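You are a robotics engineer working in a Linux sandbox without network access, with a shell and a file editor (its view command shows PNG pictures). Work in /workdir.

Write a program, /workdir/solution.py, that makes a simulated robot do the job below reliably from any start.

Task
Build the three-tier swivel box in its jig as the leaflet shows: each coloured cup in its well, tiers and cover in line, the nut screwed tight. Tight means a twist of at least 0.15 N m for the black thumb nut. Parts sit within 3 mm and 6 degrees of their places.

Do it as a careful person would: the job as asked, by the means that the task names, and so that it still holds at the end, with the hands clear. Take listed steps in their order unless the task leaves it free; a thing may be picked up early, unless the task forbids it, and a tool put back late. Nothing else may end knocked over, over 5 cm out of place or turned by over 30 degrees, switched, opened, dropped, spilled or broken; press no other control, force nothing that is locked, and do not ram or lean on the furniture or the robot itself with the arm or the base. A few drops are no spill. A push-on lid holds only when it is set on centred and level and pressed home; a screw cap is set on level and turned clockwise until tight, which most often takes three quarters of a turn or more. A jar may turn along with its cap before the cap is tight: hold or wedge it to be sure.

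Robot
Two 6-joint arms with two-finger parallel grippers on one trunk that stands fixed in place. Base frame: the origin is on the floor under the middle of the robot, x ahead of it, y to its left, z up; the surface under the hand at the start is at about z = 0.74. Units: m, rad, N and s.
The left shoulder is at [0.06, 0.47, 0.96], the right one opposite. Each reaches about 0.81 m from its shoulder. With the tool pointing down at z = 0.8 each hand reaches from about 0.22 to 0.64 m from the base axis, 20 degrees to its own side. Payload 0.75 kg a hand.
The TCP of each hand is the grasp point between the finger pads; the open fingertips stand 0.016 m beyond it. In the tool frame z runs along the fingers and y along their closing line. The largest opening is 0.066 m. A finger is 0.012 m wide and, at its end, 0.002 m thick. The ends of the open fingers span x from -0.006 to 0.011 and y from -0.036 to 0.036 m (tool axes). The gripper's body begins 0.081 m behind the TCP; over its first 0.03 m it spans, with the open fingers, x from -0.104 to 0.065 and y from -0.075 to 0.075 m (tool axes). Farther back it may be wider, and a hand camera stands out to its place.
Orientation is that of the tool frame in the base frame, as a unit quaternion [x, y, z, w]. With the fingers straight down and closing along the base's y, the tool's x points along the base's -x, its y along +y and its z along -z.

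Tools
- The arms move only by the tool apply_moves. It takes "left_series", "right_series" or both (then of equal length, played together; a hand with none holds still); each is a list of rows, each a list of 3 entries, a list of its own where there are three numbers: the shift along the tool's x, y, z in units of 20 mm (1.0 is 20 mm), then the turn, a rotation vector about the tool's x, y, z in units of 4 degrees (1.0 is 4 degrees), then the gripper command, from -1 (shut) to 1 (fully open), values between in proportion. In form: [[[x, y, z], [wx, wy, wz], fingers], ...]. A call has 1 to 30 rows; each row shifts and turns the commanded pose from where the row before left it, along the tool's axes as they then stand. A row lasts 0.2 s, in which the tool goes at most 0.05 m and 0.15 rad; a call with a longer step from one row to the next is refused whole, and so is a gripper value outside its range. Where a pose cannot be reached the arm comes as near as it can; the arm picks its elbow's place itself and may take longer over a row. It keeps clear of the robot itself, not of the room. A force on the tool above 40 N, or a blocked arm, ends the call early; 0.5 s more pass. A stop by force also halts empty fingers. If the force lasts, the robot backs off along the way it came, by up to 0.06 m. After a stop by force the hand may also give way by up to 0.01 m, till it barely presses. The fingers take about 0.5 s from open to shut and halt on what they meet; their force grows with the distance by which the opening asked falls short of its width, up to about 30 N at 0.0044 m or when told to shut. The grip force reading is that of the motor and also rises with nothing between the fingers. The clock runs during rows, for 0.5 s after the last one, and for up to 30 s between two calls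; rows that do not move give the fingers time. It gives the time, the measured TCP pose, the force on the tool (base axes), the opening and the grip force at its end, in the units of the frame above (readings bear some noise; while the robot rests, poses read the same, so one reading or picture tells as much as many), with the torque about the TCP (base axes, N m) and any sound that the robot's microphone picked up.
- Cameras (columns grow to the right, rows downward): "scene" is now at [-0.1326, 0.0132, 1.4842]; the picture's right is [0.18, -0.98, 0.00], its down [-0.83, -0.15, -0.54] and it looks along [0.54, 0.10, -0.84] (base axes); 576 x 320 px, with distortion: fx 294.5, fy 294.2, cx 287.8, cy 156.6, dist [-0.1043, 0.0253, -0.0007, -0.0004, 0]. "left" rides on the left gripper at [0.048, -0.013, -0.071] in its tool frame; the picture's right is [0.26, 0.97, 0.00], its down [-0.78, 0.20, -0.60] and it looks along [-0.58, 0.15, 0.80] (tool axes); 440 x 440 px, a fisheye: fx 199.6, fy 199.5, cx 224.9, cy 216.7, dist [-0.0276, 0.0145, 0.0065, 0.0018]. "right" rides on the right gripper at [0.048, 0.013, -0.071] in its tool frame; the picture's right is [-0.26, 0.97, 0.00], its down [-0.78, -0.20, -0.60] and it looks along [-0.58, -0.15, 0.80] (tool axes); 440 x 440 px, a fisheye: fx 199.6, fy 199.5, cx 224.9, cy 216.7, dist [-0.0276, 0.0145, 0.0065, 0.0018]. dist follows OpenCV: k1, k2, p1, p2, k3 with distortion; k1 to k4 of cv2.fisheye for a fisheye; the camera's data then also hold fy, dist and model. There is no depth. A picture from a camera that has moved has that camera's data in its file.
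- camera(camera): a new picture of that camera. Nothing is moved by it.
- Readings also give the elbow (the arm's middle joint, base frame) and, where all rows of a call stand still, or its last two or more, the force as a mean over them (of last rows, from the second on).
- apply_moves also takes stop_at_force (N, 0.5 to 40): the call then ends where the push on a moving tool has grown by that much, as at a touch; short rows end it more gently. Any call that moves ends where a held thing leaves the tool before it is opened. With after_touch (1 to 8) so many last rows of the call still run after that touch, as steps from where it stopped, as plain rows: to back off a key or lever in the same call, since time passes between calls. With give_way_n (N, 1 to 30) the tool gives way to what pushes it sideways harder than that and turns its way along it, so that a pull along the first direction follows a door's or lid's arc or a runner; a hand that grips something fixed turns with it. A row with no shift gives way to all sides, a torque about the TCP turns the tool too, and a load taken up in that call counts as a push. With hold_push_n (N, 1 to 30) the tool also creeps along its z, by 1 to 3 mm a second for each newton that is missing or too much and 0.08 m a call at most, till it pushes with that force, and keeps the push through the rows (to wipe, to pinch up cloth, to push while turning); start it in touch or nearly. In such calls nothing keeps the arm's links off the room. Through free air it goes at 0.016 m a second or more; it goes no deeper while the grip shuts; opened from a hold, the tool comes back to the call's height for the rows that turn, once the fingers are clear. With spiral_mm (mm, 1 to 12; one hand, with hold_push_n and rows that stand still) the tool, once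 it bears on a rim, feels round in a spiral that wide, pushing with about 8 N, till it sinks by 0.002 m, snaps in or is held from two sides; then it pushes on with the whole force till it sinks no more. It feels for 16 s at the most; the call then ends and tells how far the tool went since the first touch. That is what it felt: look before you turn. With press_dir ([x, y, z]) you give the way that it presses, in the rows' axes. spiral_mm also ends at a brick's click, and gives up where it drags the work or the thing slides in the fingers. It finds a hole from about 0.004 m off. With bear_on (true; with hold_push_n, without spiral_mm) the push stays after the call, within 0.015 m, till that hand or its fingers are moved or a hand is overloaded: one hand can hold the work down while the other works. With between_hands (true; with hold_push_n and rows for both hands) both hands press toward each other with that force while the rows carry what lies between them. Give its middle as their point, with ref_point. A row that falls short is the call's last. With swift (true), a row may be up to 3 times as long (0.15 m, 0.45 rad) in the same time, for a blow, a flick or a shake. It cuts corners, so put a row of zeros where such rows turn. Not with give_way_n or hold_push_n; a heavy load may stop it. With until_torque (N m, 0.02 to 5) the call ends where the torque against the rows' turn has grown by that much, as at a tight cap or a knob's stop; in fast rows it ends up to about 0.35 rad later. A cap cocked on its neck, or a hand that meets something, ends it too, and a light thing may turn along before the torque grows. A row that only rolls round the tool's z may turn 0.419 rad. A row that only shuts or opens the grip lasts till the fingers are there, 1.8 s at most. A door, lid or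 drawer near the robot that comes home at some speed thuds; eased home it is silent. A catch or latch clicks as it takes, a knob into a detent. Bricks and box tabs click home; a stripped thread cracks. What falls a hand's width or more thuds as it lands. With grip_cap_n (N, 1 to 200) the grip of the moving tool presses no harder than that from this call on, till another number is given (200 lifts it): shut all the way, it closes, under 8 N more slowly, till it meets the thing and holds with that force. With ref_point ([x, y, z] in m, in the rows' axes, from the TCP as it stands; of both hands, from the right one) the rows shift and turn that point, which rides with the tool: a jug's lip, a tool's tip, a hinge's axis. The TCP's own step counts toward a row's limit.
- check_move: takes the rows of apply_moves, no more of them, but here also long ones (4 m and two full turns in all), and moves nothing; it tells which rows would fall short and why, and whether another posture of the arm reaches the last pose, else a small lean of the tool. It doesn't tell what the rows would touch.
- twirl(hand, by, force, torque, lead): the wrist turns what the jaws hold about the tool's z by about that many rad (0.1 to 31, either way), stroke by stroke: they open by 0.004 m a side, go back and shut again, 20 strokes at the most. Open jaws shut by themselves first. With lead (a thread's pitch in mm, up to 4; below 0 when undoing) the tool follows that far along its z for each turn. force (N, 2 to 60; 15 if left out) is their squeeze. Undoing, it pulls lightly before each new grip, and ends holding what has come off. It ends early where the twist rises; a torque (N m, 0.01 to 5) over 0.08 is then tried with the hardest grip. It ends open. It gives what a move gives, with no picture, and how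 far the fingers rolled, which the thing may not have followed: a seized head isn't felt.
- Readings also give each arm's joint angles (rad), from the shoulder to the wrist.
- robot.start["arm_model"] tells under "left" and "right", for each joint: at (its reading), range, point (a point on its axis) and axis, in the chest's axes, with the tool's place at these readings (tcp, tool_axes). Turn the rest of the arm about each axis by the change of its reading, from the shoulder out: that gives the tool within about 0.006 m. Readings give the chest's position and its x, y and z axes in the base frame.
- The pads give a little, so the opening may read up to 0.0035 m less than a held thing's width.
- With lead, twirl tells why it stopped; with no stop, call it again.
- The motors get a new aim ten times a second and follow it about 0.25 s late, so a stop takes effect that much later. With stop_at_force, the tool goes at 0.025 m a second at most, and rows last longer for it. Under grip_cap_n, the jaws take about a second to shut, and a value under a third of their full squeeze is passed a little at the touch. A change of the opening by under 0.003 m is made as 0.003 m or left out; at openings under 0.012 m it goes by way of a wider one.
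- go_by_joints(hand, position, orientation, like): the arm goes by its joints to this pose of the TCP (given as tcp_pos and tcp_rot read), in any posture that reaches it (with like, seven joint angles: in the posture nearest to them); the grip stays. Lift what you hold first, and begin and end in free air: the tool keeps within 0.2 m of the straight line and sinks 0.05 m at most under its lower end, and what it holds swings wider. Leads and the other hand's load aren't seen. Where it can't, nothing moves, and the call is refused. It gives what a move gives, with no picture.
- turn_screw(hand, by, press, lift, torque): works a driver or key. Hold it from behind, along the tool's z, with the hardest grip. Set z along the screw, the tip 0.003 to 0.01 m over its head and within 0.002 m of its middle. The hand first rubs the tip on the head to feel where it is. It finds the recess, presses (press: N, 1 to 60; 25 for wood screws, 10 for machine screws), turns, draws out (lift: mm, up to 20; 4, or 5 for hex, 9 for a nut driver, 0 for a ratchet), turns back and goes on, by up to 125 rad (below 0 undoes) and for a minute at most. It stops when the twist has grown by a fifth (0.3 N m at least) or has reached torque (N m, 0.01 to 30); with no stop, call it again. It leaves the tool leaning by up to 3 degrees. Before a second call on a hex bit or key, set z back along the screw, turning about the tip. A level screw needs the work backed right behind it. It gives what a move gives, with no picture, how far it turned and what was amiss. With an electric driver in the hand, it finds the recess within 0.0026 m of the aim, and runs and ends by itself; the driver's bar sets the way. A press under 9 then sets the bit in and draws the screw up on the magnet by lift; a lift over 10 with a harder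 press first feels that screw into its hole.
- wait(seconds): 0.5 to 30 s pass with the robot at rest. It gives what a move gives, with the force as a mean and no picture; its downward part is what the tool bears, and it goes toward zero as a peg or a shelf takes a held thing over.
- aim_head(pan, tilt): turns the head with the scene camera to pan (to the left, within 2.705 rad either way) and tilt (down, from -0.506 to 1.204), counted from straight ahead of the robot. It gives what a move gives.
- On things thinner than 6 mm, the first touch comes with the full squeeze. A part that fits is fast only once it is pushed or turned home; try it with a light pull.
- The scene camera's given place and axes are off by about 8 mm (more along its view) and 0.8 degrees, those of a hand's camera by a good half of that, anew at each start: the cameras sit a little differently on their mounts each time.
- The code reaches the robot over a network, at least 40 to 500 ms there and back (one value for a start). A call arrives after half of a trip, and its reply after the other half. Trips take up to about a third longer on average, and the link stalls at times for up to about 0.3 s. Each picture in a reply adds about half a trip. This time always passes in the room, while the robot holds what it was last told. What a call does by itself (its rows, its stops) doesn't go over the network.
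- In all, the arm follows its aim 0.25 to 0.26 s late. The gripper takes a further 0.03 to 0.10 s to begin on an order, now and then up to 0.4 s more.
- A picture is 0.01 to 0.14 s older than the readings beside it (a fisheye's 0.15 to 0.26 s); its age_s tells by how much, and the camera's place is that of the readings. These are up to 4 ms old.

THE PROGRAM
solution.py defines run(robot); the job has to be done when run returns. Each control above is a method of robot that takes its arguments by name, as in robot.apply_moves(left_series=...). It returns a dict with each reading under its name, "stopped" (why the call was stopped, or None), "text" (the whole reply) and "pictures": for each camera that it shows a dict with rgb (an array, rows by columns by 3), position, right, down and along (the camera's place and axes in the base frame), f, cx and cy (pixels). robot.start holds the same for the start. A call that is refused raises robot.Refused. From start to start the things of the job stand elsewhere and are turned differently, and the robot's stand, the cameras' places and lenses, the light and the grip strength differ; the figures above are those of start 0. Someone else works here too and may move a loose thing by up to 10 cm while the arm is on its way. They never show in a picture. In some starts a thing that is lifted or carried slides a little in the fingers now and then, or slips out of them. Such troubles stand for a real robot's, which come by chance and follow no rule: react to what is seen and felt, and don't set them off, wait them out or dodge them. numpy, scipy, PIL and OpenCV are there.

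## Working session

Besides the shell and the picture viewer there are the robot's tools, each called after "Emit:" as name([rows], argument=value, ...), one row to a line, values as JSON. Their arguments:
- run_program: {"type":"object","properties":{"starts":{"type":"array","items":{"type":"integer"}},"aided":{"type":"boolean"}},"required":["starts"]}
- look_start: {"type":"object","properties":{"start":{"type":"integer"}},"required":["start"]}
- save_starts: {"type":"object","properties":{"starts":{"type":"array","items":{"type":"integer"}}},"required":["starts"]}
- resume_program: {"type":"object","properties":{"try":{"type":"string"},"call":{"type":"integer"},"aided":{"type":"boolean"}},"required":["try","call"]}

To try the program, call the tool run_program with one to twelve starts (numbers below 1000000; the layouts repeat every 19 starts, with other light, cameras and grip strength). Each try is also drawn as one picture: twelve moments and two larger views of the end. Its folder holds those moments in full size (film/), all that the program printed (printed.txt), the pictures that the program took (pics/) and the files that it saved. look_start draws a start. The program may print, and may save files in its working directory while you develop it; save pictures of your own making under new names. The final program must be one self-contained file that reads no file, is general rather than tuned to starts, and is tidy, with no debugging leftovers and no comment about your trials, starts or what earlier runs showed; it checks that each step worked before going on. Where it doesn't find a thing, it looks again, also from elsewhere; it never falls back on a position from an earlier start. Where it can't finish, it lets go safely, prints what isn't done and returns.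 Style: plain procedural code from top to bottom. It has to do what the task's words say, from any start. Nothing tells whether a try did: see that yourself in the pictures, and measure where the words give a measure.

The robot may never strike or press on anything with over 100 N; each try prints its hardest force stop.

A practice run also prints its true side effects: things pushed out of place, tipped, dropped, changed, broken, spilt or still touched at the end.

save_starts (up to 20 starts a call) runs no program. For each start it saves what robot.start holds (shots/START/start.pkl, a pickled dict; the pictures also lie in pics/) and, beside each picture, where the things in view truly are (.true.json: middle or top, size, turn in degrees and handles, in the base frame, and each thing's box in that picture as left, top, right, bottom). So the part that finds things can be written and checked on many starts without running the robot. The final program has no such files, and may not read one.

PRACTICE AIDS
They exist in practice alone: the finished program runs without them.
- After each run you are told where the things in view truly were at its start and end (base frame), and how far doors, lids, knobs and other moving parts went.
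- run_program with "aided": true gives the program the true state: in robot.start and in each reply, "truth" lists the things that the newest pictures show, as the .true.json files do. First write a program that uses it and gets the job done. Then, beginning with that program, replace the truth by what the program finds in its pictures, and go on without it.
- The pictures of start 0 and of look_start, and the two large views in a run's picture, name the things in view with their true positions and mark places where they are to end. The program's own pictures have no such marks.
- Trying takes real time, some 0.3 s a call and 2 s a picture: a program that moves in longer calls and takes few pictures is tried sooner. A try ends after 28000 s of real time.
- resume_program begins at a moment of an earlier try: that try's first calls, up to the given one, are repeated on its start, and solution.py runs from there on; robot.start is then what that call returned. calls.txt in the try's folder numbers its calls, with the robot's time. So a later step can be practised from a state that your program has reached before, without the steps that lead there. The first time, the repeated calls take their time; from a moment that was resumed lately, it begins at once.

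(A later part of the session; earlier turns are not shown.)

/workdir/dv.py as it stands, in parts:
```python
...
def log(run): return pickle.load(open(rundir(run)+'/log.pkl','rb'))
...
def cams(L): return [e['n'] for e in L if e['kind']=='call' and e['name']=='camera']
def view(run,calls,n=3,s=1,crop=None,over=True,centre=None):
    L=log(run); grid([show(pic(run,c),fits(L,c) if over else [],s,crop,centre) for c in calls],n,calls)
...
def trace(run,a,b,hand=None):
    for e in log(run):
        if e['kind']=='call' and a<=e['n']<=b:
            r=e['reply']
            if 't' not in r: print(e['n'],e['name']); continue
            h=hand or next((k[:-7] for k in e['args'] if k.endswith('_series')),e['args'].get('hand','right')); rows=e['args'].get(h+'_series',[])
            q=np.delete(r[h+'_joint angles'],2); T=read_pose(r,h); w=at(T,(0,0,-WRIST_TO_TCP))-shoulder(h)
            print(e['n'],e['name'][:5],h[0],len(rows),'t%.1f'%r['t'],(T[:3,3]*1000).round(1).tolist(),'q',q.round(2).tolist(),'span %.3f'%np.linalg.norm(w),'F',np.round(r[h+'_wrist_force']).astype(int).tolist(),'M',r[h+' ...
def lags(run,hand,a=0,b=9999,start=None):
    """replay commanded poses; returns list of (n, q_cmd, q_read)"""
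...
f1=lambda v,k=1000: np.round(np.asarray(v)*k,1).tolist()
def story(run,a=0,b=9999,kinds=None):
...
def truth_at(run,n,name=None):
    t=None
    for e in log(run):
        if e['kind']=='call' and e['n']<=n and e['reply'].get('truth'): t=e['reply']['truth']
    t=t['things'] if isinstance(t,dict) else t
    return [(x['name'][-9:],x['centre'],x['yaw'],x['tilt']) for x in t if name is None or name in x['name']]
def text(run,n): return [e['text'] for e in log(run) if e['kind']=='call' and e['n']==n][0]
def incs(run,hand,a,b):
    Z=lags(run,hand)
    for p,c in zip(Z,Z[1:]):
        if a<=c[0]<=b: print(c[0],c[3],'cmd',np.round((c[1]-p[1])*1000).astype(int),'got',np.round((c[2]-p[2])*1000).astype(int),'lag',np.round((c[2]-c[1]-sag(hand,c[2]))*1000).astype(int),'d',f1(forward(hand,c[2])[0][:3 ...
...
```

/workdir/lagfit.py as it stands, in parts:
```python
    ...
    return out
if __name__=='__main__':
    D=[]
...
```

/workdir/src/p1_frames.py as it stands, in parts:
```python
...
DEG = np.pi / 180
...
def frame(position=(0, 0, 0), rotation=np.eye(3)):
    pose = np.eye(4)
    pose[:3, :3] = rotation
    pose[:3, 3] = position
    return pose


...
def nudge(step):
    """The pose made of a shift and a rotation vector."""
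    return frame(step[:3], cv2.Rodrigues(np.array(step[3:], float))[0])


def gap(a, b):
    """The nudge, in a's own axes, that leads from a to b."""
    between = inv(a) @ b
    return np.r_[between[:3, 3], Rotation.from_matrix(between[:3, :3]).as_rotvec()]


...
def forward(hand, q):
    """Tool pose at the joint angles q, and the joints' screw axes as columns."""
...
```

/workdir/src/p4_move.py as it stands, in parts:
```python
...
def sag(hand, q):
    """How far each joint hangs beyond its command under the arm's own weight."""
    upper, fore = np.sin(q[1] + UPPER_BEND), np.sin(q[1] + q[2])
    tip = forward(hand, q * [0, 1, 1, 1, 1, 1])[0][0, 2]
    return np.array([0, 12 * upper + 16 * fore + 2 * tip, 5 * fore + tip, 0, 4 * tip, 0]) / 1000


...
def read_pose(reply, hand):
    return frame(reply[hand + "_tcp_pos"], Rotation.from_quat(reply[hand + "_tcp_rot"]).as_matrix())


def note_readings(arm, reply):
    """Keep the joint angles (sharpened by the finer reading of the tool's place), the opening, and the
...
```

Emit:
run_program(starts=[209,211,213,214,215,220,221,225], aided=true)

```text
start 209: the program ran to its end; ended at 999 s after 501 calls; force stops 0; side effects: none; picture: runs/019_start209/film.png
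truly, at the start (base frame, m): pale tier middle [0.544, 0.073, 0.751], turned 164.0 degrees; dark tier middle [0.498, -0.336, 0.751], turned -18.0 degrees; swivel cover middle [0.369, -0.339, 0.746], turned -113.0 degrees; little lacquered cup middle [0.593, -0.182, 0.748], turned -72.0 degrees; little lacquered cup middle [0.42, 0.304, 0.748], turned -126.0 degrees; little lacquered cup middle [0.414, -0.169, 0.748], turned -60.0 degrees; little lacquered cup middle [0.492, -0.238, 0.748], turned -30.0 degrees; little lacquered cup middle [0.373, 0.193, 0.748], turned 122.0 degrees; little lacquered cup middle [0.356, -0.072, 0.748], turned 14.0 degrees; brass collar middle [0.408, -0.094, 0.744], turned -38.0 degrees; black thumb nut middle [0.312, -0.178, 0.752], turned 66.0 degrees; bottom tier middle [0.5, -0.07, 0.793], turned -90.0 degrees; leaflet middle [0.741, -0.07, 0.873], turned -90.0 degrees
truly, at the end (base frame, m): pale tier middle [0.5, -0.07, 0.778], turned -90.0 degrees; dark tier middle [0.5, -0.07, 0.801], turned -90.0 degrees; swivel cover middle [0.5, -0.07, 0.819], turned -90.0 degrees; brass collar middle [0.5, -0.121, 0.829], turned -23.0 degrees; black thumb nut middle [0.5, -0.12, 0.845], turned 4.0 degrees; grooved post middle [0.55, -0.562, 0.797], turned -90.0 degrees; stepped roof middle [0.4, -0.69, 0.769], turned -90.0 degrees; grooved post middle [0.55, -0.627, 0.797], turned 0.0 degrees
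truly, parts that move: door lever turns from 0 (shut) to 40 (open) degrees: -0 at the start, -0 to -0 on the way, -0 at the end
The box is built and the nut is tight.
calls 501 t 999.1 cpu 43

start 211: the program ran to its end; ended at 891 s after 574 calls; force stops 0; side effects: none; picture: runs/019_start211/film.png
truly, at the start (base frame, m): pale tier middle [0.567, 0.3, 0.751], turned 76.0 degrees; dark tier middle [0.582, -0.133, 0.751], turned -82.0 degrees; swivel cover middle [0.441, -0.267, 0.746], turned -92.0 degrees; little lacquered cup middle [0.405, 0.392, 0.748], turned 171.0 degrees; little lacquered cup middle [0.454, 0.334, 0.748], turned 153.0 degrees; little lacquered cup middle [0.329, 0.113, 0.748], turned -80.0 degrees; little lacquered cup middle [0.403, -0.07, 0.748], turned -57.0 degrees; little lacquered cup middle [0.422, 0.07, 0.748], turned -92.0 degrees; little lacquered cup middle [0.565, 0.168, 0.748], turned -112.0 degrees; brass collar middle [0.375, -0.003, 0.744], turned -82.0 degrees; black thumb nut middle [0.31, -0.317, 0.752], turned -160.0 degrees; bottom tier middle [0.5, 0.03, 0.793], turned -90.0 degrees
truly, at the end (base frame, m): pale tier middle [0.5, 0.03, 0.778], turned -90.0 degrees; dark tier middle [0.5, 0.03, 0.801], turned -90.0 degrees; swivel cover middle [0.5, 0.03, 0.819], turned -90.0 degrees; brass collar middle [0.5, -0.02, 0.829], turned -63.0 degrees; black thumb nut middle [0.5, -0.02, 0.845], turned -150.0 degrees; stepped roof middle [0.4, -0.59, 0.769], turned -90.0 degrees; grooved post middle [0.55, -0.462, 0.797], turned -90.0 degrees; grooved post middle [0.55, -0.528, 0.797], turned 0.0 degrees; grooved post middle [0.55, -0.592, 0.797], turned -90.0 degrees; post holder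 middle [0.55, -0.56, 0.75], turned -90.0 degrees; grooved post middle [0.55, -0.657, 0.797], turned 180.0 degrees
The box is built and the nut is tight.
calls 574 t 891.3 cpu 44

start 213: the program ran to its end; ended at 1206 s after 812 calls; force stops 0; side effects: none; picture: runs/019_start213/film.png
truly, at the start (base frame, m): pale tier middle [0.518, 0.229, 0.751], turned -88.0 degrees; dark tier middle [0.632, -0.188, 0.751], turned -110.0 degrees; swivel cover middle [0.528, -0.234, 0.746], turned 100.0 degrees; little lacquered cup middle [0.461, -0.008, 0.748], turned 9.0 degrees; little lacquered cup middle [0.357, 0.113, 0.748], turned 172.0 degrees; little lacquered cup middle [0.722, 0.327, 0.748], turned 132.0 degrees; little lacquered cup middle [0.42, 0.24, 0.748], turned -52.0 degrees; little lacquered cup middle [0.436, 0.067, 0.748], turned -145.0 degrees; little lacquered cup middle [0.402, 0.185, 0.748], turned 93.0 degrees; black thumb nut middle [0.411, -0.173, 0.752], turned 179.0 degrees; bottom tier middle [0.55, 0.03, 0.793], turned -90.0 degrees
truly, at the end (base frame, m): pale tier middle [0.55, 0.03, 0.778], turned -90.0 degrees; dark tier middle [0.55, 0.03, 0.801], turned -90.0 degrees; swivel cover middle [0.55, 0.03, 0.819], turned -90.0 degrees; brass collar middle [0.549, -0.02, 0.829], turned 134.0 degrees; black thumb nut middle [0.55, -0.02, 0.845], turned 72.0 degrees; stepped roof middle [0.45, -0.59, 0.769], turned -90.0 degrees; grooved post middle [0.6, -0.462, 0.797], turned -90.0 degrees; grooved post middle [0.6, -0.528, 0.797], turned 0.0 degrees
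truly, parts that move: door lever turns from 0 (shut) to 40 (open) degrees: -0 at the start, -0 to -0 on the way, -0 at the end
The box is built and the nut is tight.
calls 812 t 1205.7 cpu 55

start 214: the program ran to its end; ended at 961 s after 506 calls; force stops 1, the hardest at 40 N; side effects: none; picture: runs/019_start214/film.png
truly, at the start (base frame, m): pale tier middle [0.578, 0.077, 0.751], turned -135.0 degrees; dark tier middle [0.681, -0.395, 0.751], turned -139.0 degrees; swivel cover middle [0.59, -0.273, 0.746], turned -9.0 degrees; little lacquered cup middle [0.622, 0.206, 0.748], turned 92.0 degrees; little lacquered cup middle [0.461, 0.089, 0.748], turned -151.0 degrees; little lacquered cup middle [0.471, -0.196, 0.748], turned 170.0 degrees; little lacquered cup middle [0.338, 0.174, 0.748], turned 15.0 degrees; little lacquered cup middle [0.35, -0.001, 0.748], turned 22.0 degrees; little lacquered cup middle [0.463, -0.121, 0.748], turned -53.0 degrees; brass collar middle [0.342, -0.178, 0.744], turned -167.0 degrees; black thumb nut middle [0.447, -0.306, 0.752], turned -179.0 degrees; bottom tier middle [0.55, -0.12, 0.793], turned -90.0 degrees
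truly, at the end (base frame, m): pale tier middle [0.55, -0.124, 0.784], turned -91.0 degrees; dark tier middle [0.55, -0.122, 0.806], turned -91.0 degrees; swivel cover middle [0.55, -0.12, 0.824], turned -91.0 degrees; little lacquered cup middle [0.55, -0.088, 0.758], turned 50.0 degrees; little lacquered cup middle [0.55, -0.086, 0.781], turned -174.0 degrees; little lacquered cup middle [0.55, -0.085, 0.804], turned 8.0 degrees; little lacquered cup middle [0.549, -0.13, 0.808], turned -18.0 degrees; black thumb nut middle [0.549, -0.168, 0.854], turned -7.0 degrees
truly, parts that move: door lever turns from 0 (shut) to 40 (open) degrees: -0 at the start, -0 to -0 on the way, -0 at the end
!! 386 stopped in row 4 (right hand): the force on the tool passed its limit  []
Not done: tightening the nut - the nut is not felt and seen to be tight
calls 506 t 960.9 cpu 44

start 215: the program ran to its end; ended at 840 s after 516 calls; force stops 0; side effects: none; picture: runs/019_start215/film.png
truly, at the start (base frame, m): pale tier middle [0.494, 0.166, 0.751], turned -102.0 degrees; dark tier middle [0.419, -0.226, 0.751], turned -101.0 degrees; swivel cover middle [0.313, -0.102, 0.746], turned 77.0 degrees; little lacquered cup middle [0.397, 0.165, 0.748], turned 149.0 degrees; little lacquered cup middle [0.477, 0.277, 0.748], turned -168.0 degrees; little lacquered cup middle [0.574, 0.126, 0.748], turned -83.0 degrees; little lacquered cup middle [0.407, -0.079, 0.748], turned -175.0 degrees; little lacquered cup middle [0.306, 0.195, 0.748], turned 151.0 degrees; little lacquered cup middle [0.557, 0.282, 0.748], turned -91.0 degrees; black thumb nut middle [0.374, 0.063, 0.752], turned -20.0 degrees; bottom tier middle [0.5, -0.02, 0.793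], turned -90.0 degrees
truly, at the end (base frame, m): pale tier middle [0.5, -0.02, 0.778], turned -90.0 degrees; dark tier middle [0.501, -0.02, 0.801], turned -90.0 degrees; swivel cover middle [0.501, -0.02, 0.819], turned -90.0 degrees; little lacquered cup middle [0.501, 0.016, 0.802], turned -142.0 degrees; little lacquered cup middle [0.5, -0.028, 0.802], turned -85.0 degrees; brass collar middle [0.501, -0.07, 0.829], turned 158.0 degrees; black thumb nut middle [0.501, -0.07, 0.845], turned -80.0 degrees; stepped roof middle [0.4, -0.64, 0.769], turned -90.0 degrees; grooved post middle [0.55, -0.512, 0.797], turned -90.0 degrees; grooved post middle [0.55, -0.578, 0.797], turned 0.0 degrees
truly, parts that move: door lever turns from 0 (shut) to 40 (open) degrees: -0 at the start, -0 to -0 on the way, -0 at the end
The box is built and the nut is tight.
calls 516 t 839.8 cpu 41

start 220: the program ran to its end; ended at 461 s after 259 calls; force stops 0; side effects: none; picture: runs/019_start220/film.png
truly, at the start (base frame, m): pale tier middle [0.316, 0.007, 0.751], turned -5.0 degrees; dark tier middle [0.392, -0.141, 0.751], turned 60.0 degrees; swivel cover middle [0.419, -0.344, 0.746], turned 119.0 degrees; little lacquered cup middle [0.387, 0.262, 0.748], turned 27.0 degrees; little lacquered cup middle [0.427, 0.169, 0.748], turned -146.0 degrees; little lacquered cup middle [0.59, 0.256, 0.748], turned -97.0 degrees; little lacquered cup middle [0.528, 0.155, 0.748], turned 124.0 degrees; little lacquered cup middle [0.297, -0.13, 0.748], turned 140.0 degrees; little lacquered cup middle [0.277, 0.221, 0.748], turned -12.0 degrees; brass collar middle [0.475, -0.171, 0.744], turned -152.0 degrees; black thumb nut middle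 [0.515, -0.242, 0.752], turned 25.0 degrees; bottom tier middle [0.45, 0.03, 0.793], turned -90.0 degrees; leaflet middle [0.693, -0.031, 0.873], turned -92.0 degrees; grooved post middle [0.5, -0.462, 0.797], turned -90.0 degrees
truly, at the end (base frame, m): pale tier middle [0.449, 0.03, 0.778], turned -88.0 degrees; dark tier middle [0.449, 0.03, 0.833], turned -88.0 degrees; swivel cover middle [0.419, -0.344, 0.746], turned 119.0 degrees; little lacquered cup middle [0.447, 0.066, 0.779], turned -79.0 degrees; little lacquered cup middle [0.448, 0.02, 0.779], turned 141.0 degrees; little lacquered cup middle [0.297, -0.13, 0.748], turned 140.0 degrees; little lacquered cup middle [0.277, 0.221, 0.748], turned -12.0 degrees; black thumb nut middle [0.515, -0.242, 0.752], turned 25.0 degrees; grooved post middle [0.5, -0.462, 0.797], turned -90.0 degrees; stepped roof middle [0.35, -0.59, 0.769], turned -90.0 degrees; grooved post middle [0.5, -0.528, 0.797], turned 0.0 degrees; grooved post middle [0.5, -0.592, 0.797], turned -90.0 degrees; post holder middle [0.5, -0.56, 0.75], turned -90.0 degrees; grooved post middle [0.5, -0.657, 0.797], turned 180.0 degrees
truly, parts that move: door lever turns from 0 (shut) to 40 (open) degrees: -0 at the start, -0 to -0 on the way, -0 at the end
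!! 86 stopped in row 5 (left hand): the held thing left the tool; the comman []
Not done: dark tier, blue cup, purple cup, cover, collar, nut, tightening the nut - it is nowhere to be seen
calls 259 t 460.7 cpu 60

start 221: the program ran to its end; ended at 254 s after 147 calls; force stops 0; side effects: none; picture: runs/019_start221/film.png
truly, at the start (base frame, m): pale tier middle [0.562, 0.158, 0.751], turned -142.0 degrees; dark tier middle [0.414, -0.105, 0.751], turned 2.0 degrees; swivel cover middle [0.59, -0.267, 0.746], turned 1.0 degrees; little lacquered cup middle [0.393, -0.006, 0.748], turned 64.0 degrees; little lacquered cup middle [0.348, 0.209, 0.748], turned -102.0 degrees; little lacquered cup middle [0.681, 0.257, 0.748], turned 67.0 degrees; little lacquered cup middle [0.639, -0.076, 0.748], turned -129.0 degrees; little lacquered cup middle [0.477, 0.353, 0.748], turned 21.0 degrees; little lacquered cup middle [0.556, 0.334, 0.748], turned -91.0 degrees; brass collar middle [0.437, -0.176, 0.744], turned -147.0 degrees; black thumb nut middle [0.367, 0.083, 0.752], turned 112.0 degrees; bottom tier middle [0.55, -0.02, 0.793], turned -90.0 degrees
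truly, at the end (base frame, m): pale tier middle [0.55, -0.019, 0.778], turned -89.0 degrees; dark tier middle [0.414, -0.105, 0.751], turned 2.0 degrees; swivel cover middle [0.59, -0.267, 0.746], turned 1.0 degrees; little lacquered cup middle [0.549, 0.019, 0.779], turned 64.0 degrees; little lacquered cup middle [0.639, -0.076, 0.748], turned -129.0 degrees; little lacquered cup middle [0.477, 0.353, 0.748], turned 21.0 degrees; little lacquered cup middle [0.556, 0.334, 0.748], turned -91.0 degrees; black thumb nut middle [0.367, 0.083, 0.752], turned 112.0 degrees; stepped roof middle [0.45, -0.64, 0.769], turned -90.0 degrees; grooved post middle [0.6, -0.512, 0.797], turned -90.0 degrees; grooved post middle [0.6, -0.578, 0.797], turned 0.0 degrees
truly, parts that move: door lever turns from 0 (shut) to 40 (open) degrees: -0 at the start, -0 to -0 on the way, -0 at the end
Not done: orange cup, dark tier, blue cup, purple cup, cover, collar, nut, tightening the nut - it is out of reach
calls 147 t 253.9 cpu 27

start 225: the program ran to its end; ended at 890 s after 587 calls; force stops 0; side effects: none; picture: runs/019_start225/film.png
truly, at the start (base frame, m): pale tier middle [0.482, 0.345, 0.751], turned -120.0 degrees; dark tier middle [0.527, 0.151, 0.751], turned -88.0 degrees; swivel cover middle [0.463, -0.117, 0.746], turned -69.0 degrees; little lacquered cup middle [0.354, 0.247, 0.748], turned 155.0 degrees; little lacquered cup middle [0.447, 0.24, 0.748], turned 127.0 degrees; little lacquered cup middle [0.284, 0.202, 0.748], turned 110.0 degrees; little lacquered cup middle [0.329, 0.063, 0.748], turned -83.0 degrees; little lacquered cup middle [0.253, 0.085, 0.748], turned 105.0 degrees; little lacquered cup middle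 [0.261, 0.368, 0.748], turned 154.0 degrees; brass collar middle [0.349, -0.185, 0.744], turned 122.0 degrees; black thumb nut middle [0.368, -0.044, 0.752], turned -110.0 degrees; bottom tier middle [0.45, 0.08, 0.793], turned -90.0 degrees; leaflet middle [0.696, 0.091, 0.873], turned -91.0 degrees; door lever middle [0.715, 0.712, 1.021], turned to -0.0 degrees (shut 0.0, open 40.0)
truly, at the end (base frame, m): pale tier middle [0.45, 0.079, 0.778], turned -90.0 degrees; dark tier middle [0.45, 0.08, 0.801], turned -90.0 degrees; swivel cover middle [0.45, 0.08, 0.819], turned -90.0 degrees; brass collar middle [0.45, 0.029, 0.829], turned 56.0 degrees; black thumb nut middle [0.449, 0.03, 0.845], turned -147.0 degrees; stepped roof middle [0.35, -0.54, 0.769], turned -90.0 degrees; grooved post middle [0.5, -0.412, 0.797], turned -90.0 degrees; grooved post middle [0.5, -0.477, 0.797], turned 0.0 degrees; grooved post middle [0.5, -0.542, 0.797], turned -90.0 degrees; post holder middle [0.5, -0.51, 0.75], turned -90.0 degrees; grooved post middle [0.5, -0.607, 0.797], turned -180.0 degrees
truly, parts that move: door lever turns from 0 (shut) to 40 (open) degrees: -0 at the start, -0 to -0 on the way, -0 at the end
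The box is built and the nut is tight.
calls 587 t 890.5 cpu 46
```

```bash
cd /workdir && python - <<'E'
from dv import *
story('019_start214',290)
print(truth_at('019_start214',400))
story('019_start220',60)
story('019_start221',100)
E
```

```text
 yy L@291[0.4,0.1,3.4] dip4.0/[-0.4,1.0,-4.9] D[2.0,1.7,2.8] D[1.4,1.4,-0.4] y seat0.79[-0.2,0.9,0.2],166.4
298 nut r  t8 c0.3: p0.85/1.1,-0.5 p0.83/0.7,-0.3 p0.82/0.3,0.4 G[0.6,0.5,0.5] yy yy L@314[-0.4,-0.1,1.9] dip0.1/[1.0,-0.1,-1.3] yy yy L@326[-0.0,-0.9,2.0] dip3.0/[-1.1,2.1,-3.9] y seat0.84[-0.7,0.6,-1.1],121.7 
screw r t6 240 y | 0.0 y G[-0.6,0.2,-3.4] 0.06 0.04 0.04 0.01 | 0.7 y G[0.1,0.6,0.1] 0.06 0.05 -0.01 0.04 | 1.3 y G[0.0,-0.9,-1.2] 0.01 0.04 0.03 0.05 | 2.0 y G[-2.1,-1.0,2.4] 0.04 0.04 0.08 0.06 | 2.7 y G[-9.1,-5.5,-3.9] | 2.8 y G[0.7,0.4,1.7] 0.05 0.09 0.06 0.06 | 3.5 y G[-0.5,1.2,-0.2] 0.09 0.05 0.05 0.05 | 4.2 y G[-0.7,0.1,1.7] 0.02 0.12 0.03 0.06 | 4.8 y G[-0.0,0.5,0.0] 0.03 0.03 0.04 0.08 0.07 0.04 | 5.5 y G[1.8,0.4,-0.3] 0.07 y seat0.76[-2.1,-1.4,6.8],89.8 D[-3.9,4.2,2.8] D[-4.2,3.4,1.3] D[-3.9,3.0,0.9] line0.81[0.2,1.9,0.5],1.1 line0.83[0.7,2.7,0.6],1.4 line0.58[0.2,2.3,0.9],1.7 D[-2.3,5.1,4.1] D[-4.4,2.7,0.1] D[-4.3,3.2,-0.7] line0.82[0.4,1.7,0.4],1.2 line0.83[0.7,2.4,0.5],1.3 line0.60[0.1,2.3,0.5],1.5 D[-3.2,4.2,2.5] D[-3.6,4.9,2.1] D[-4.1,1.9,1.2] line0.82[0.5,2.0,0.4],1.2 line0.78[0.9,-7.0,-1.3],2.0 line0.59[0.8,2.7,0.7],1.9 
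screw r t6 240 y | 5.6 y G[-0.4,0.7,-6.9] 0.28 0.53 y seat0.80[-3.5,-0.8,7.2],89.8
[('pale tier', [0.549, -0.128, 0.784], -90.0, 5), ('dark tier', [0.547, -0.125, 0.807], -88.0, 5), ('vel cover', [0.547, -0.124, 0.824], -88.0, 5), ('uered cup', [0.55, -0.092, 0.759], 50.0, 5), ('uered cup', [0.55, -0.137, 0.763], -103.0, 5), ('uered cup', [0.548, -0.091, 0.782], -172.0, 5), ('uered cup', [0.549, -0.136, 0.786], 43.0, 5), ('uered cup', [0.547, -0.089, 0.804], 13.0, 5), ('uered cup', [0.548, -0.134, 0.808], -16.0, 5), ('ss collar', [0.549, -0.172, 0.838], -173.0, 5), ('thumb nut', [0.549, -0.171, 0.857], 49.0, 5), ('ttom tier', [0.55, -0.126, 0.798], -91.0, 5), ('leaflet', [0.793, -0.084, 0.873], -91.0, 0), ('oved post', [0.6, -0.612, 0.797], -90.0, 0)]
 p0.83/0.8,0.5 p0.82/0.6,0.3 p0.77/0.6,-0.0 G[0.1,-0.7,1.3] SLID[-1.8,-0.4,2.0][-0.6,2.2,0.0] yy L@71[-0.5,0.2,12.0] y home0.86[0.4,-1.0,1.4]
75 pale tier l  t24 c1.9: p0.79/0.7,-0.2 p0.72/0.7,-0.2 p0.72/0.1,-0.2 G[-0.5,-0.7,1.8] LOST
91 pale tier l  t24 c1.9: p0.76/0.7,-0.3 p0.75/0.4,-0.2 p0.71/0.3,-0.2 G[-0.2,0.5,-0.3] yn yn L@113[-0.2,-1.0,2.9] dip3.3/None D[0.4,-0.1,61.0] D[1.3,0.4,50.0] D[1.4,0.5,39.8] D[1.0,0.5,28.1] D[1.4,-0.1,17.7] D[1.4,0.1,6.6] D[1.7,-0.0,-0.0] y seat0.77[1.8,0.3,0.4],1.6
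125 green cup l  t8 c0.3: p0.89/0.3,-0.6 p0.87/0.4,-0.1 p0.87/0.2,0.1 G[-0.9,-0.1,0.9] yy p0.82/1.1,-0.1 L@138[-0.2,1.0,11.7] y home0.89[-0.2,-0.5,0.3]
142 orange cup l  t16 c0.5: p0.85/0.5,0.4 p0.82/0.4,0.2 p0.80/0.1,-0.4 G[-0.7,-0.8,2.2] yy p0.81/0.4,0.4 L@157[0.4,-0.5,10.0] y home0.87[0.3,-1.0,1.0]
161 dark tier r  t-12 c4.2: p0.79/0.4,0.6 p0.75/0.1,-0.6 p0.74/0.1,0.3 G[-0.6,0.0,-5.4] yy yy L@185[-1.1,0.6,7.5] dip1.6/[-0.8,0.8,-2.8] D[2.4,1.6,48.2] D[4.3,1.1,49.2] D[2.5,1.8,49.1] SLID[2.6,-0.3,-7.9][0.0,-9.5,-0.3] y seat0.48[-2.8,1.1,41.3],-2.0 LOST
 p0.86/0.2,-0.5 p0.83/0.2,-0.7 G[0.1,-0.6,-2.5] yy yy L@115[0.3,0.2,3.7] dip5.3/[0.7,1.1,-6.4] D[-1.0,-0.5,56.4] D[0.1,0.4,43.8] D[-1.0,-0.3,30.2] D[-2.1,-0.7,16.0] D[-0.4,0.7,5.2] D[-0.8,0.9,0.2] y seat0.84[-0.7,1.2,1.4],1.2
126 green cup l  t32 c2.2: p0.87/0.7,0.0 p0.87/0.2,0.0 p0.87/0.4,0.2 G[0.7,-0.6,2.3] yy p0.80/0.8,0.4 L@141[0.5,1.0,10.3] y home0.87[0.3,0.5,0.9]
```

```bash
cd /workdir && python - <<'E'
from dv import *
r='019_start214'
trace(r,368,390)
incs(r,'right',376,386)
for n in (370,381,392): print(n,truth_at(r,n,'bottom'),truth_at(r,n,'nut'))
E
```

```text
368 apply r 7 t665.2 [552.5, -167.3, 863.3] q [0.52, 1.0, 0.6, 0.09, 1.58, -2.08] span 0.594 F [-29, -18, -1] M [0.15, -0.29, -0.04] w 0.043 
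369 camera
370 apply r 2 t667.1 [547.8, -169.4, 863.0] q [0.52, 1.01, 0.59, 0.09, 1.61, -2.08] span 0.594 F [-15, -8, 0] M [0.06, -0.29, 0.0] w 0.043 
371 apply r 2 t668.4 [547.7, -169.3, 862.9] q [0.52, 1.01, 0.59, 0.09, 1.61, -2.08] span 0.594 F [-13, -7, 0] M [0.13, -0.31, 0.04] w 0.043 
372 apply r 2 t669.7 [547.6, -169.2, 862.8] q [0.52, 1.01, 0.59, 0.09, 1.61, -2.08] span 0.594 F [-11, -6, 1] M [0.08, -0.26, 0.01] w 0.043 
373 apply r 1 t671.0 [547.6, -167.9, 862.9] q [0.52, 1.01, 0.58, 0.09, 1.61, -2.08] span 0.595 F [-23, -14, 0] M [0.15, -0.42, -0.04] w 0.0259 
374 apply r 13 t674.5 [551.3, -166.2, 863.9] q [0.52, 0.87, 0.86, 0.09, 1.35, -1.04] span 0.573 F [31, 18, -1] M [-0.1, 0.27, 0.07] w 0.0257 
375 apply r 12 t677.7 [552.7, -167.5, 864.1] q [0.55, 0.82, 0.95, 0.0, 1.25, 0.04] span 0.563 F [27, 15, -2] M [-0.19, 0.26, 0.04] w 0.0257 
376 apply r 12 t681.0 [551.4, -168.4, 866.1] q [0.58, 0.86, 0.86, -0.09, 1.35, 1.14] span 0.572 F [-25, -18, -4] M [0.12, -0.23, 0.1] w 0.0257 
377 apply r 12 t684.3 [551.5, -167.4, 867.0] q [0.58, 0.99, 0.61, -0.09, 1.58, 2.17] span 0.593 F [-29, -20, -4] M [0.1, -0.23, 0.08] w 0.0259 
378 apply r 1 t685.6 [553.0, -167.1, 870.2] q [0.58, 1.0, 0.59, -0.08, 1.59, 2.17] span 0.594 F [-30, -18, -2] M [0.13, -0.34, 0.02] w 0.0427 
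379 apply r 30 t692.5 [552.1, -165.5, 870.8] q [0.52, 0.91, 0.76, 0.11, 1.44, -1.49] span 0.582 F [-28, -15, -3] M [0.07, -0.35, -0.04] w 0.0427 
380 apply r 7 t694.7 [554.0, -165.7, 870.7] q [0.52, 1.01, 0.56, 0.09, 1.6, -2.08] span 0.596 F [-6, -4, 0] M [0.07, 0.07, -0.03] w 0.0427 
381 camera
382 apply r 2 t696.7 [542.3, -172.3, 860.7] q [0.52, 1.02, 0.58, 0.09, 1.64, -2.08] span 0.595 F [11, 6, 4] M [-0.04, -0.08, -0.01] w 0.043 
383 apply r 2 t698.0 [555.1, -165.0, 874.8] q [0.52, 1.03, 0.5, 0.09, 1.64, -2.08] span 0.599 F [-3, -2, 3] M [-0.24, 0.23, 0.01] w 0.0427 
384 apply r 2 t699.3 [541.8, -172.8, 855.7] q [0.52, 1.06, 0.51, 0.09, 1.7, -2.07] span 0.599 F [-28, -16, 0] M [0.18, -0.36, 0.0] w 0.043 
385 apply r 1 t700.6 [540.8, -171.1, 855.1] q [0.52, 1.07, 0.5, 0.09, 1.7, -2.07] span 0.599 F [-28, -14, 0] M [0.31, -0.35, -0.02] w 0.0262 
386 apply r 13 t702.4 [549.3, -166.3, 869.6] q [0.52, 0.97, 0.64, 0.1, 1.56, -1.94] span 0.591 F [-29, -17, -5] M [0.25, -0.36, -0.08] w 0.0254 STOP
387 apply r 1 t703.7 [547.3, -167.3, 863.0] q [0.52, 0.97, 0.66, 0.1, 1.54, -1.95] span 0.590 F [20, 12, 3] M [-0.13, 0.32, 0.07] w 0.0434 
388 apply r 16 t707.8 [549.4, -166.5, 873.6] q [0.52, 0.94, 0.68, 0.09, 1.53, -2.09] span 0.588 F [-28, -16, -3] M [0.25, -0.25, -0.04] w 0.0434 
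389 camera
390 apply r 2 t709.7 [549.6, -167.2, 864.2] q [0.52, 0.97, 0.66, 0.09, 1.54, -2.08] span 0.589 F [-10, -5, 2] M [-0.12, 0.32, 0.05] w 0.0434 
376 12 cmd [  30   92 -106  -95  106 1095] got [  32   44  -92  -96  105 1096] lag [ -1 -21 -22  -1  28  -6] d [-1.3, -1.0, 2.0]
377 12 cmd [  -6  121 -233   10  216 1031] got [  -1  131 -256    8  225 1032] lag [  4 -12 -45  -3  37  -4] d [0.1, 1.0, 0.9]
378 1 cmd [0 0 0 0 0 0] got [ -3   4 -20   6  10   1] lag [  2  -7 -65   2  47  -3] d [1.5, 0.4, 3.2]
379 30 cmd [  -63   -74   144   195  -128 -3673] got [  -62   -91   175   190  -148 -3658] lag [  2 -24 -33  -2  27  12] d [-0.8, 1.6, 0.6]
380 7 cmd [  10   75 -145  -22  129 -584] got [   4  104 -203  -19  162 -588] lag [ -4   5 -91   1  60   8] d [1.9, -0.3, -0.1]
382 2 cmd [ 0 24  0  0 60  6] got [ 1  7 23 -1 41  0] lag [ -3 -12 -68   0  40   2] d [-11.7, -6.5, -10.0]
383 2 cmd [ -6   0 -58   5 -22  -7] got [ -1  16 -82   3   0  -2] lag [  1   4 -92  -2  62   6] d [12.8, 7.2, 14.2]
384 2 cmd [ 5 38  0 -7 65 11] got [ 1 31  9 -3 54  6] lag [ -3  -3 -83   3  51   2] d [-13.2, -7.8, -19.2]
385 1 cmd [0 0 0 0 0 0] got [ 4  6 -9  0  6  0] lag [  1   3 -92   3  58   2] d [-1.1, 1.7, -0.5]
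386 13 cmd [ -2 -68  51  10 -84 139] got [  -3  -99  140    7 -144  136] lag [  0 -28  -3  -1  -2  -1] d [8.5, 4.9, 14.4]
370 [('ttom tier', [0.551, -0.12, 0.793], -90.0, 0)] [('thumb nut', [0.551, -0.17, 0.849], -177.0, 0)]
381 [('ttom tier', [0.55, -0.119, 0.793], -90.0, 0)] [('thumb nut', [0.55, -0.169, 0.848], -56.0, 0)]
392 [('ttom tier', [0.55, -0.121, 0.798], -90.0, 5)] [('thumb nut', [0.551, -0.167, 0.857], -72.0, 5)]
```

```bash
cd /workdir && python - <<'E'
from dv import *
r='019_start214'
Z=lags(r,'right',325,400)
for n,c,q,k in Z:
    l=q-c-sag('right',q); d=forward('right',q-sag('right',q))[0][:3,3]-forward('right',c)[0][:3,3]
    t=[x for x in text(r,n).split('\n') if 'allow' in x or 'short' in x]
    if n%3==0 or t: print(n,k,'q3 %.2f'%q[2],np.round(l*1000).astype(int),f1(d),t[0][:150] if t else '')
import collections
for run in sorted(glob.glob('runs/019*')):
    print(run[-3:],collections.Counter(x[:12] for e in log(run[5:]) if e['kind']=='call' for x in e['text'].split('\n') if 'allow' in x))
E
```

```text
325 2 q3 1.00 [  2 -31   2   1   2   4] [0.8, 2.1, 17.5] right joints allow a turn about the tool's z of: [2.967, -2.967]
326 2 q3 1.00 [  3 -31  -1  -1  15   6] [-1.0, 1.4, 17.9] right joints allow a turn about the tool's z of: [2.967, -2.967]
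327 5 q3 1.01 [  1 -35  -9  -1   9  -1] [2.9, 2.6, 23.2] right joints allow a turn about the tool's z of: [2.967, -2.967]
329 1 q3 1.01 [  1 -35  -8   3   6  -3] [3.1, 3.0, 22.9] right joints allow a turn about the tool's z of: [2.967, -2.967]
330 6 q3 0.95 [ 0  0 20  1 -7 -2] [-2.7, -1.3, -6.6] right joints allow a turn about the tool's z of: [2.967, -2.967]
332 1 q3 0.95 [ 0 -1 18  1 -5 -2] [-2.6, -1.2, -5.0] right joints allow a turn about the tool's z of: [2.967, -2.967]
333 21 q3 0.56 [2 1 1 0 3 1] [-1.5, 0.8, -0.6] right joints allow a turn about the tool's z of: [5.061, -0.873]
335 7 q3 0.61 [ -2 -31 -20   1  12   1] [4.6, 1.5, 23.6] right joints allow a turn about the tool's z of: [5.061, -0.873]
337 2 q3 0.61 [ -1 -30 -12  -5  -1   3] [5.6, 1.6, 20.7] right joints allow a turn about the tool's z of: [5.061, -0.873]
338 1 q3 0.61 [ -1 -30 -12  -3   4   3] [4.5, 1.5, 20.7] right joints allow a turn about the tool's z of: [5.061, -0.873]
339 12 q3 0.87 [  2  15 -13  -3   6  -4] [0.3, 0.8, -4.9] right joints allow a turn about the tool's z of: [4.014, -1.92]
340 12 q3 0.97 [ 0 13 -8  4  4 -3] [-0.1, 0.8, -4.6] right joints allow a turn about the tool's z of: [2.967, -2.967]
341 12 q3 0.88 [  2 -35  11   4  -4  -1] [0.2, 2.6, 17.1] right joints allow a turn about the tool's z of: [1.92, -4.189]
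342 12 q3 0.63 [  5 -25 -10   2   5  -9] [1.2, 4.6, 17.4] right joints allow a turn about the tool's z of: [0.873, -5.236]
343 1 q3 0.63 [  2 -24 -12   2   6  -5] [2.1, 3.3, 17.4] right joints allow a turn about the tool's z of: [0.873, -5.236]
344 30 q3 0.79 [  3 -39  10  -1  -1  10] [0.4, 1.9, 19.2] right joints allow a turn about the tool's z of: [4.538, -1.571]
345 7 q3 0.64 [ -4 -39   9   2   0   3] [2.6, -1.1, 19.6] right joints allow a turn about the tool's z of: [5.061, -0.873]
347 2 q3 0.62 [ -5 -30  -6   2  12  -4] [2.6, -1.2, 19.1] right joints allow a turn about the tool's z of: [5.061, -0.873]
348 2 q3 0.60 [ -3 -18 -32  -1  24   1] [4.0, 0.2, 19.8] right joints allow a turn about the tool's z of: [5.061, -0.873]
349 1 q3 0.59 [ -3 -17 -33  -3  24   3] [4.4, -0.0, 19.8] right joints allow a turn about the tool's z of: [5.061, -0.873]
350 12 q3 0.88 [ -4   9 -18  -4  13  -1] [2.1, -1.9, -0.0] right joints allow a turn about the tool's z of: [4.014, -1.92]
351 12 q3 0.97 [ -3   8 -15  -4  11   1] [1.9, -1.5, 0.0] right joints allow a turn about the tool's z of: [2.967, -2.967]
352 12 q3 0.86 [ -3 -27 -19  -1  20  -2] [3.7, 0.0, 21.2] right joints allow a turn about the tool's z of: [1.92, -4.189]
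353 12 q3 0.62 [  0 -22 -29  -1  22  -5] [3.2, 1.8, 21.4] right joints allow a turn about the tool's z of: [0.873, -5.236]
354 1 q3 0.62 [  0 -22 -27  -2  19  -5] [3.4, 1.8, 20.9] right joints allow a turn about the tool's z of: [0.873, -5.236]
355 30 q3 0.78 [  3 -28 -13  -1  14   6] [1.6, 2.8, 20.2] right joints allow a turn about the tool's z of: [4.538, -1.571]
356 7 q3 0.64 [ -4 -30  -9   0   9   1] [3.8, -0.3, 20.4] right joints allow a turn about the tool's z of: [5.061, -0.873]
358 2 q3 0.63 [ -3 -27 -18   1  15  -7] [3.7, 0.1, 20.6] right joints allow a turn about the tool's z of: [5.061, -0.873]
359 2 q3 0.63 [  3 -27 -15   1   9  -1] [2.1, 3.7, 19.8] right joints allow a turn about the tool's z of: [5.061, -0.873]
360 2 q3 0.63 [  1 -25 -19   3  15   8] [2.2, 2.8, 19.8] right joints allow a turn about the tool's z of: [5.061, -0.873]
361 1 q3 0.63 [  1 -24 -20   3  15   5] [2.4, 2.9, 19.9] right joints allow a turn about the tool's z of: [5.061, -0.873]
362 12 q3 0.86 [ -3  17 -28  -1  25  -6] [1.3, -1.5, -1.6] right joints allow a turn about the tool's z of: [4.014, -1.92]
363 12 q3 0.96 [ -2  15 -25  -1  24  -1] [1.0, -0.7, -1.4] right joints allow a turn about the tool's z of: [2.967, -2.967]
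364 12 q3 0.88 [ -1 -32  -4   1  10  -5] [1.8, 0.4, 19.5] right joints allow a turn about the tool's z of: [1.92, -4.189]
365 12 q3 0.63 [  2 -24 -19   0  19  -8] [1.6, 2.3, 19.8] right joints allow a turn about the tool's z of: [0.873, -5.236]
366 1 q3 0.60 [  2 -17 -42   0  33  -3] [2.4, 3.0, 22.1] right joints allow a turn about the tool's z of: [0.873, -5.236]
367 30 q3 0.76 [  2 -27 -26  -1  23   8] [2.8, 2.6, 23.2] right joints allow a turn about the tool's z of: [4.538, -1.571]
368 7 q3 0.60 [ -4 -15 -49   0  32   8] [5.6, 0.7, 23.5] right joints allow a turn about the tool's z of: [5.061, -0.873]
370 2 q3 0.59 [ -4 -12 -54  -3  32   1] [6.5, 0.6, 22.6] right joints allow a turn about the tool's z of: [5.061, -0.873]
371 2 q3 0.59 [ -4 -11 -54  -3  34  -1] [6.2, 0.4, 22.6] right joints allow a turn about the tool's z of: [5.061, -0.873]
372 2 q3 0.59 [ -3 -11 -54  -4  34  -2] [6.0, 0.5, 22.4] right joints allow a turn about the tool's z of: [5.061, -0.873]
373 1 q3 0.58 [ -2  -8 -61  -2  37   1] [5.9, 1.8, 22.6] right joints allow a turn about the tool's z of: [5.061, -0.873]
374 13 q3 0.86 [ -1  28 -38  -2  29   3] [1.4, -0.3, -5.1] right joints allow a turn about the tool's z of: [4.014, -1.92]
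375 12 q3 0.95 [ -3  27 -37   0  29  -7] [2.1, -0.8, -4.7] right joints allow a turn about the tool's z of: [2.967, -2.967]
376 12 q3 0.86 [ -1 -21 -22  -1  28  -6] [1.9, 0.1, 18.6] right joints allow a turn about the tool's z of: [1.92, -4.189]
377 12 q3 0.61 [  4 -12 -45  -3  37  -4] [1.5, 3.2, 20.3] right joints allow a turn about the tool's z of: [0.873, -5.236]
378 1 q3 0.59 [  2  -7 -65   2  47  -3] [3.0, 3.6, 23.6] right joints allow a turn about the tool's z of: [0.873, -5.236]
379 30 q3 0.76 [  2 -24 -33  -2  27  12] [3.0, 2.8, 23.6] right joints allow a turn about the tool's z of: [4.538, -1.571]
380 7 q3 0.56 [ -4   5 -91   1  60   8] [6.2, 1.2, 24.0] right joints allow a turn about the tool's z of: [5.061, -0.873]
382 2 q3 0.58 [ -3 -12 -68   0  40   2] [7.3, 2.1, 26.6] right joints allow a turn about the tool's z of: [5.061, -0.873]
383 2 q3 0.50 [  1   4 -92  -2  62   6] [4.0, 2.7, 24.8] right joints allow a turn about the tool's z of: [5.061, -0.873]
384 2 q3 0.51 [ -3  -3 -83   3  51   2] [6.6, 2.3, 25.9] right joints allow a turn about the tool's z of: [5.061, -0.873]
385 1 q3 0.50 [  1   3 -92   3  58   2] [5.5, 4.0, 25.4] right joints allow a turn about the tool's z of: [5.061, -0.873]
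386 13 q3 0.64 [  0 -28  -3  -1  -2  -1] [2.9, 1.7, 16.9] right joints allow a turn about the tool's z of: [4.887, -1.047]
387 1 q3 0.66 [  0 -28  20   0 -16 -10] [1.1, 0.8, 10.3] right joints allow a turn about the tool's z of: [4.887, -1.047]
388 16 q3 0.68 [  0 -48  28   2 -12  -4] [0.3, 0.6, 19.7] right joints allow a turn about the tool's z of: [5.061, -0.873]
390 2 q3 0.66 [  7 -47  20   2  -9  -8] [-0.7, 4.7, 21.3] right joints allow a turn about the tool's z of: [5.061, -0.873]
391 2 q3 0.66 [  8 -49  26  -4 -18  -5] [0.4, 4.5, 20.6] right joints allow a turn about the tool's z of: [5.061, -0.873]
392 2 q3 0.66 [  8 -48  30  -4 -24   0] [0.5, 4.6, 18.8] right joints allow a turn about the tool's z of: [5.061, -0.873]
393 1 q3 0.64 [  8 -39  11  -2  -8   0] [0.3, 4.7, 19.0] right joints allow a turn about the tool's z of: [5.061, -0.873]
394 12 q3 0.85 [  1   8  -8   1   2 -14] [0.2, 1.3, -2.3] right joints allow a turn about the tool's z of: [4.014, -1.92]
395 12 q3 0.96 [ -3  -3  10   4 -11 -20] [0.3, -0.7, -1.0] right joints allow a turn about the tool's z of: [2.967, -2.967]
396 12 q3 0.86 [  2 -40  14   3  -5 -12] [0.1, 2.4, 19.1] right joints allow a turn about the tool's z of: [1.92, -4.189]
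397 12 q3 0.62 [  8 -36   7  -2  -7 -10] [0.5, 5.5, 18.8] right joints allow a turn about the tool's z of: [0.873, -5.236]
398 1 q3 0.63 [  7 -35  17  -2 -13  -7] [0.1, 4.5, 15.2] right joints allow a turn about the tool's z of: [0.873, -5.236]
399 30 q3 0.76 [  5 -35   4  -1   1  -5] [0.6, 3.2, 19.2] right joints allow a turn about the tool's z of: [4.538, -1.396]
400 7 q3 0.64 [ -1 -49  29   2 -16  -7] [1.5, 0.6, 19.7] right joints allow a turn about the tool's z of: [5.061, -0.873]
209 Counter({'right joints': 308, 'left joints ': 69})
211 Counter({'right joints': 300, 'left joints ': 132})
213 Counter({'right joints': 379, 'left joints ': 240})
214 Counter({'right joints': 356, 'left joints ': 21})
215 Counter({'right joints': 294, 'left joints ': 93})
220 Counter({'left joints ': 110, 'right joints': 55})
221 Counter({'left joints ': 62, 'right joints': 35})
225 Counter({'left joints ': 353, 'right joints': 83})
```

```bash
cd /workdir && cat > t7.py <<'E'
from dv import *
def replay(run,hand,mode):
    L=log(run); c=read_pose(L[0]['reply'],hand); out=[]
    for e in L:
        if e['kind']!='call' or 't' not in e['reply']: continue
        rows=e['args'].get(hand+'_series',[])
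        for r in rows:
            s,w=np.array(r[0]),np.array(r[1])
            if mode.startswith('round'): s,w=s.round(int(mode[5])),w.round(int(mode[5]))
            s,w=s*.02,w*4*DEG
            if mode in('xyz','XYZ'): c=c@frame(s,Rotation.from_euler(mode,w).as_matrix())
            else: c=c@nudge(np.r_[s,w])
        arm={'hand':hand}; note_readings(arm,e['reply'])
        if e['reply']['stopped'] and rows: break
        if rows: out.append((e['n'],len(rows),arm['q'],forward(hand,arm['q']-sag(hand,arm['q']))[0],c))
    return out
if __name__=='__main__':
  for run,hand in (('019_start214','right'),('019_start213','right'),('019_start209','right'),('019_start225','left')):
    for mode in ('exact','round2','round3','xyz','XYZ'):
        Z=replay(run,hand,mode); E=np.array([np.r_[(T[:3,3]-c[:3,3]),c[:3,:3]@gap(c,T)[3:]] for n,k,q,T,c in Z])*1000
        print(run[-3:],mode,[np.round(x.mean(0)).astype(int).tolist() for x in np.array_split(E,4)])
E
python t7.py
```

```text
214 exact [[4, 3, 16, 12, -24, 1], [3, 2, 15, 10, -19, 2], [3, 2, 14, 9, -18, 1], [3, 1, 16, 11, -19, 0]]
214 round2 [[4, 3, 19, 13, -35, 0], [6, 2, 17, 7, -31, 2], [7, 3, 16, 10, -27, 5], [9, 4, 20, 19, -25, 2]]
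214 round3 [[4, 3, 17, 12, -24, 1], [3, 2, 15, 10, -19, 2], [3, 2, 14, 8, -18, 1], [2, 1, 17, 10, -19, 0]]
214 xyz [[5, 2, 15, 19, -33, -3], [6, 3, 12, 51, -68, -26], [5, 4, 7, 65, -66, -21], [3, 1, 13, 102, -94, -21]]
214 XYZ [[3, 3, 18, 5, -14, 5], [1, 1, 18, -32, 30, 28], [0, -1, 20, -49, 31, 21], [2, 1, 20, -80, 59, 19]]
213 exact [[3, 4, 16, 17, -19, 3], [3, 4, 18, 20, -18, 2], [3, 3, 20, 22, -21, 1], [3, 2, 16, 17, -16, 2]]
213 round2 [[4, 5, 15, 19, -17, 3], [4, 6, 18, 25, -10, 7], [2, 5, 19, 29, -8, 7], [1, 3, 15, 21, -2, 7]]
213 round3 [[2, 4, 16, 17, -19, 3], [3, 4, 18, 20, -19, 3], [3, 3, 21, 22, -22, 2], [2, 2, 16, 17, -17, 3]]
213 xyz [[10, -1, 14, 38, -49, -47], [29, -4, 16, 152, -197, -96], [42, 1, 16, 749, -811, -87], [13, -29, -7, 1307, -1394, -66]]
213 XYZ [[-5, 10, 18, -3, 11, 54], [-21, 15, 18, -98, 171, 99], [-33, 13, 6, -621, 840, 64], [-53, -1, 31, -1134, 1481, 24]]
209 exact [[4, 3, 15, 14, -22, 0], [4, 2, 14, 12, -23, 0], [3, 1, 14, 14, -22, 1], [3, 0, 11, 13, -20, 7]]
209 round2 [[5, 2, 13, 9, -23, -4], [5, -1, 14, 10, -30, -5], [2, -6, 11, 19, -30, -2], [-6, -11, 2, 16, -24, 8]]
209 round3 [[4, 3, 15, 14, -22, 1], [5, 2, 14, 13, -24, 1], [3, 1, 14, 13, -23, 2], [3, 0, 11, 12, -20, 7]]
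209 xyz [[5, 3, 12, 18, -25, -4], [6, 2, 13, 48, -34, -3], [5, 0, 13, 103, -82, -2], [3, -2, 7, 194, -179, -3]]
209 XYZ [[4, 3, 17, 10, -19, 3], [3, 3, 15, -23, -12, 2], [2, 2, 14, -76, 39, 6], [2, 1, 15, -168, 139, 19]]
225 exact [[4, -1, 10, -3, -19, -2], [4, 0, 8, -2, -15, -2], [3, 1, 11, -6, -19, 0], [2, 2, 7, -5, -14, 3]]
225 round2 [[3, -1, 10, 0, -21, -3], [3, -1, 9, 2, -18, 1], [4, -2, 8, -5, -26, -7], [4, 0, -1, -16, -25, -15]]
225 round3 [[4, -1, 9, -3, -19, -2], [4, -1, 8, -3, -16, -3], [3, 1, 10, -6, -19, 0], [2, 2, 6, -6, -13, 2]]
225 xyz [[4, -1, 9, -4, -28, 1], [5, -1, 7, 1, -52, 4], [6, -1, 9, -269, -305, 3], [0, 6, -14, -730, -723, -10]]
225 XYZ [[3, -1, 10, -3, -10, -3], [3, 0, 9, -4, 22, -7], [1, 2, 10, 256, 270, 12], [-11, 12, 23, 713, 702, 41]]
```

```bash
cd /workdir && python - <<'E'
from dv import *
r='019_start220'
C=[c for c in cams(log(r)) if 170<c<200]; print(C)
for c in C: print(c,truth_at(r,c,'dark'),truth_at(r,c,'bottom'))
trace(r,183,196)
view(r,C[-6:],3,1,330,centre=(225,200))
E
```

```text
[172, 175, 177, 179, 187, 189, 191, 193, 196]
172 [('dark tier', [0.392, -0.141, 0.751], 60.0, 0)] [('ttom tier', [0.45, 0.029, 0.793], -90.0, 0)]
175 [('dark tier', [0.39, -0.141, 0.771], 60.0, 0)] [('ttom tier', [0.45, 0.029, 0.793], -90.0, 0)]
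177 [('dark tier', [0.448, 0.029, 0.872], -88.0, 2)] [('ttom tier', [0.45, 0.029, 0.793], -90.0, 0)]
179 [('dark tier', [0.449, 0.029, 0.86], -88.0, 1)] [('ttom tier', [0.45, 0.029, 0.793], -90.0, 0)]
187 [('dark tier', [0.45, 0.031, 0.853], -89.0, 0)] [('ttom tier', [0.45, 0.029, 0.793], -90.0, 0)]
189 [('dark tier', [0.452, 0.032, 0.848], -89.0, 5)] [('ttom tier', [0.451, 0.03, 0.793], -90.0, 1)]
191 [('dark tier', [0.454, 0.031, 0.853], -89.0, 1)] [('ttom tier', [0.452, 0.03, 0.794], -90.0, 3)]
193 [('dark tier', [0.451, 0.032, 0.849], -88.0, 4)] [('ttom tier', [0.451, 0.03, 0.794], -90.0, 1)]
196 [('dark tier', [0.449, 0.03, 0.833], -88.0, 12)] [('ttom tier', [0.45, 0.03, 0.793], -90.0, 0)]
183 apply r 2 t296.7 [452.3, -27.7, 868.8] q [0.78, 0.85, 0.88, 0.2, 1.26, 2.31] span 0.571 F [15, 14, -3] M [-0.23, 0.35, 0.1] w 0.0494 
184 apply r 2 t297.6 [449.8, -27.8, 868.3] q [0.78, 0.85, 0.89, 0.19, 1.26, 2.31] span 0.570 F [5, 5, -6] M [0.28, -0.19, -0.13] w 0.0494 
185 apply r 2 t298.6 [450.3, -27.2, 868.7] q [0.78, 0.85, 0.89, 0.2, 1.26, 2.3] span 0.570 F [2, 4, -5] M [-0.36, 0.18, 0.05] w 0.0494 
186 apply r 7 t300.6 [451.8, -27.5, 858.1] q [0.78, 0.86, 0.91, 0.2, 1.23, 2.3] span 0.568 F [-1, 0, 8] M [-0.38, 0.23, 0.07] w 0.0494 
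187 camera
188 apply r 5 t302.4 [453.7, -26.3, 857.3] q [0.78, 0.86, 0.91, 0.2, 1.22, 2.3] span 0.568 F [1, 2, 13] M [-0.46, 0.34, 0.09] w 0.0494 
189 camera
190 apply r 7 t304.7 [455.6, -27.0, 857.7] q [0.76, 0.82, 1.0, 0.27, 1.13, 2.23] span 0.558 F [12, 10, 2] M [-0.44, 0.25, 0.1] w 0.0494 
191 camera
192 apply r 5 t306.5 [453.6, -26.9, 856.5] q [0.77, 0.82, 1.0, 0.26, 1.13, 2.22] span 0.558 F [6, 4, 13] M [0.07, 0.12, -0.07] w 0.0495 
193 camera
194 apply r 1 t307.9 [452.5, -26.5, 856.6] q [0.77, 0.82, 1.0, 0.26, 1.13, 2.22] span 0.557 F [6, 6, 1] M [-0.33, 0.26, 0.07] w 0.066 
195 apply r 7 t309.9 [453.8, -24.9, 899.7] q [0.77, 0.78, 0.93, 0.25, 1.22, 2.25] span 0.566 F [0, 0, -7] M [0.35, -0.27, -0.07] w 0.066 
196 camera
```

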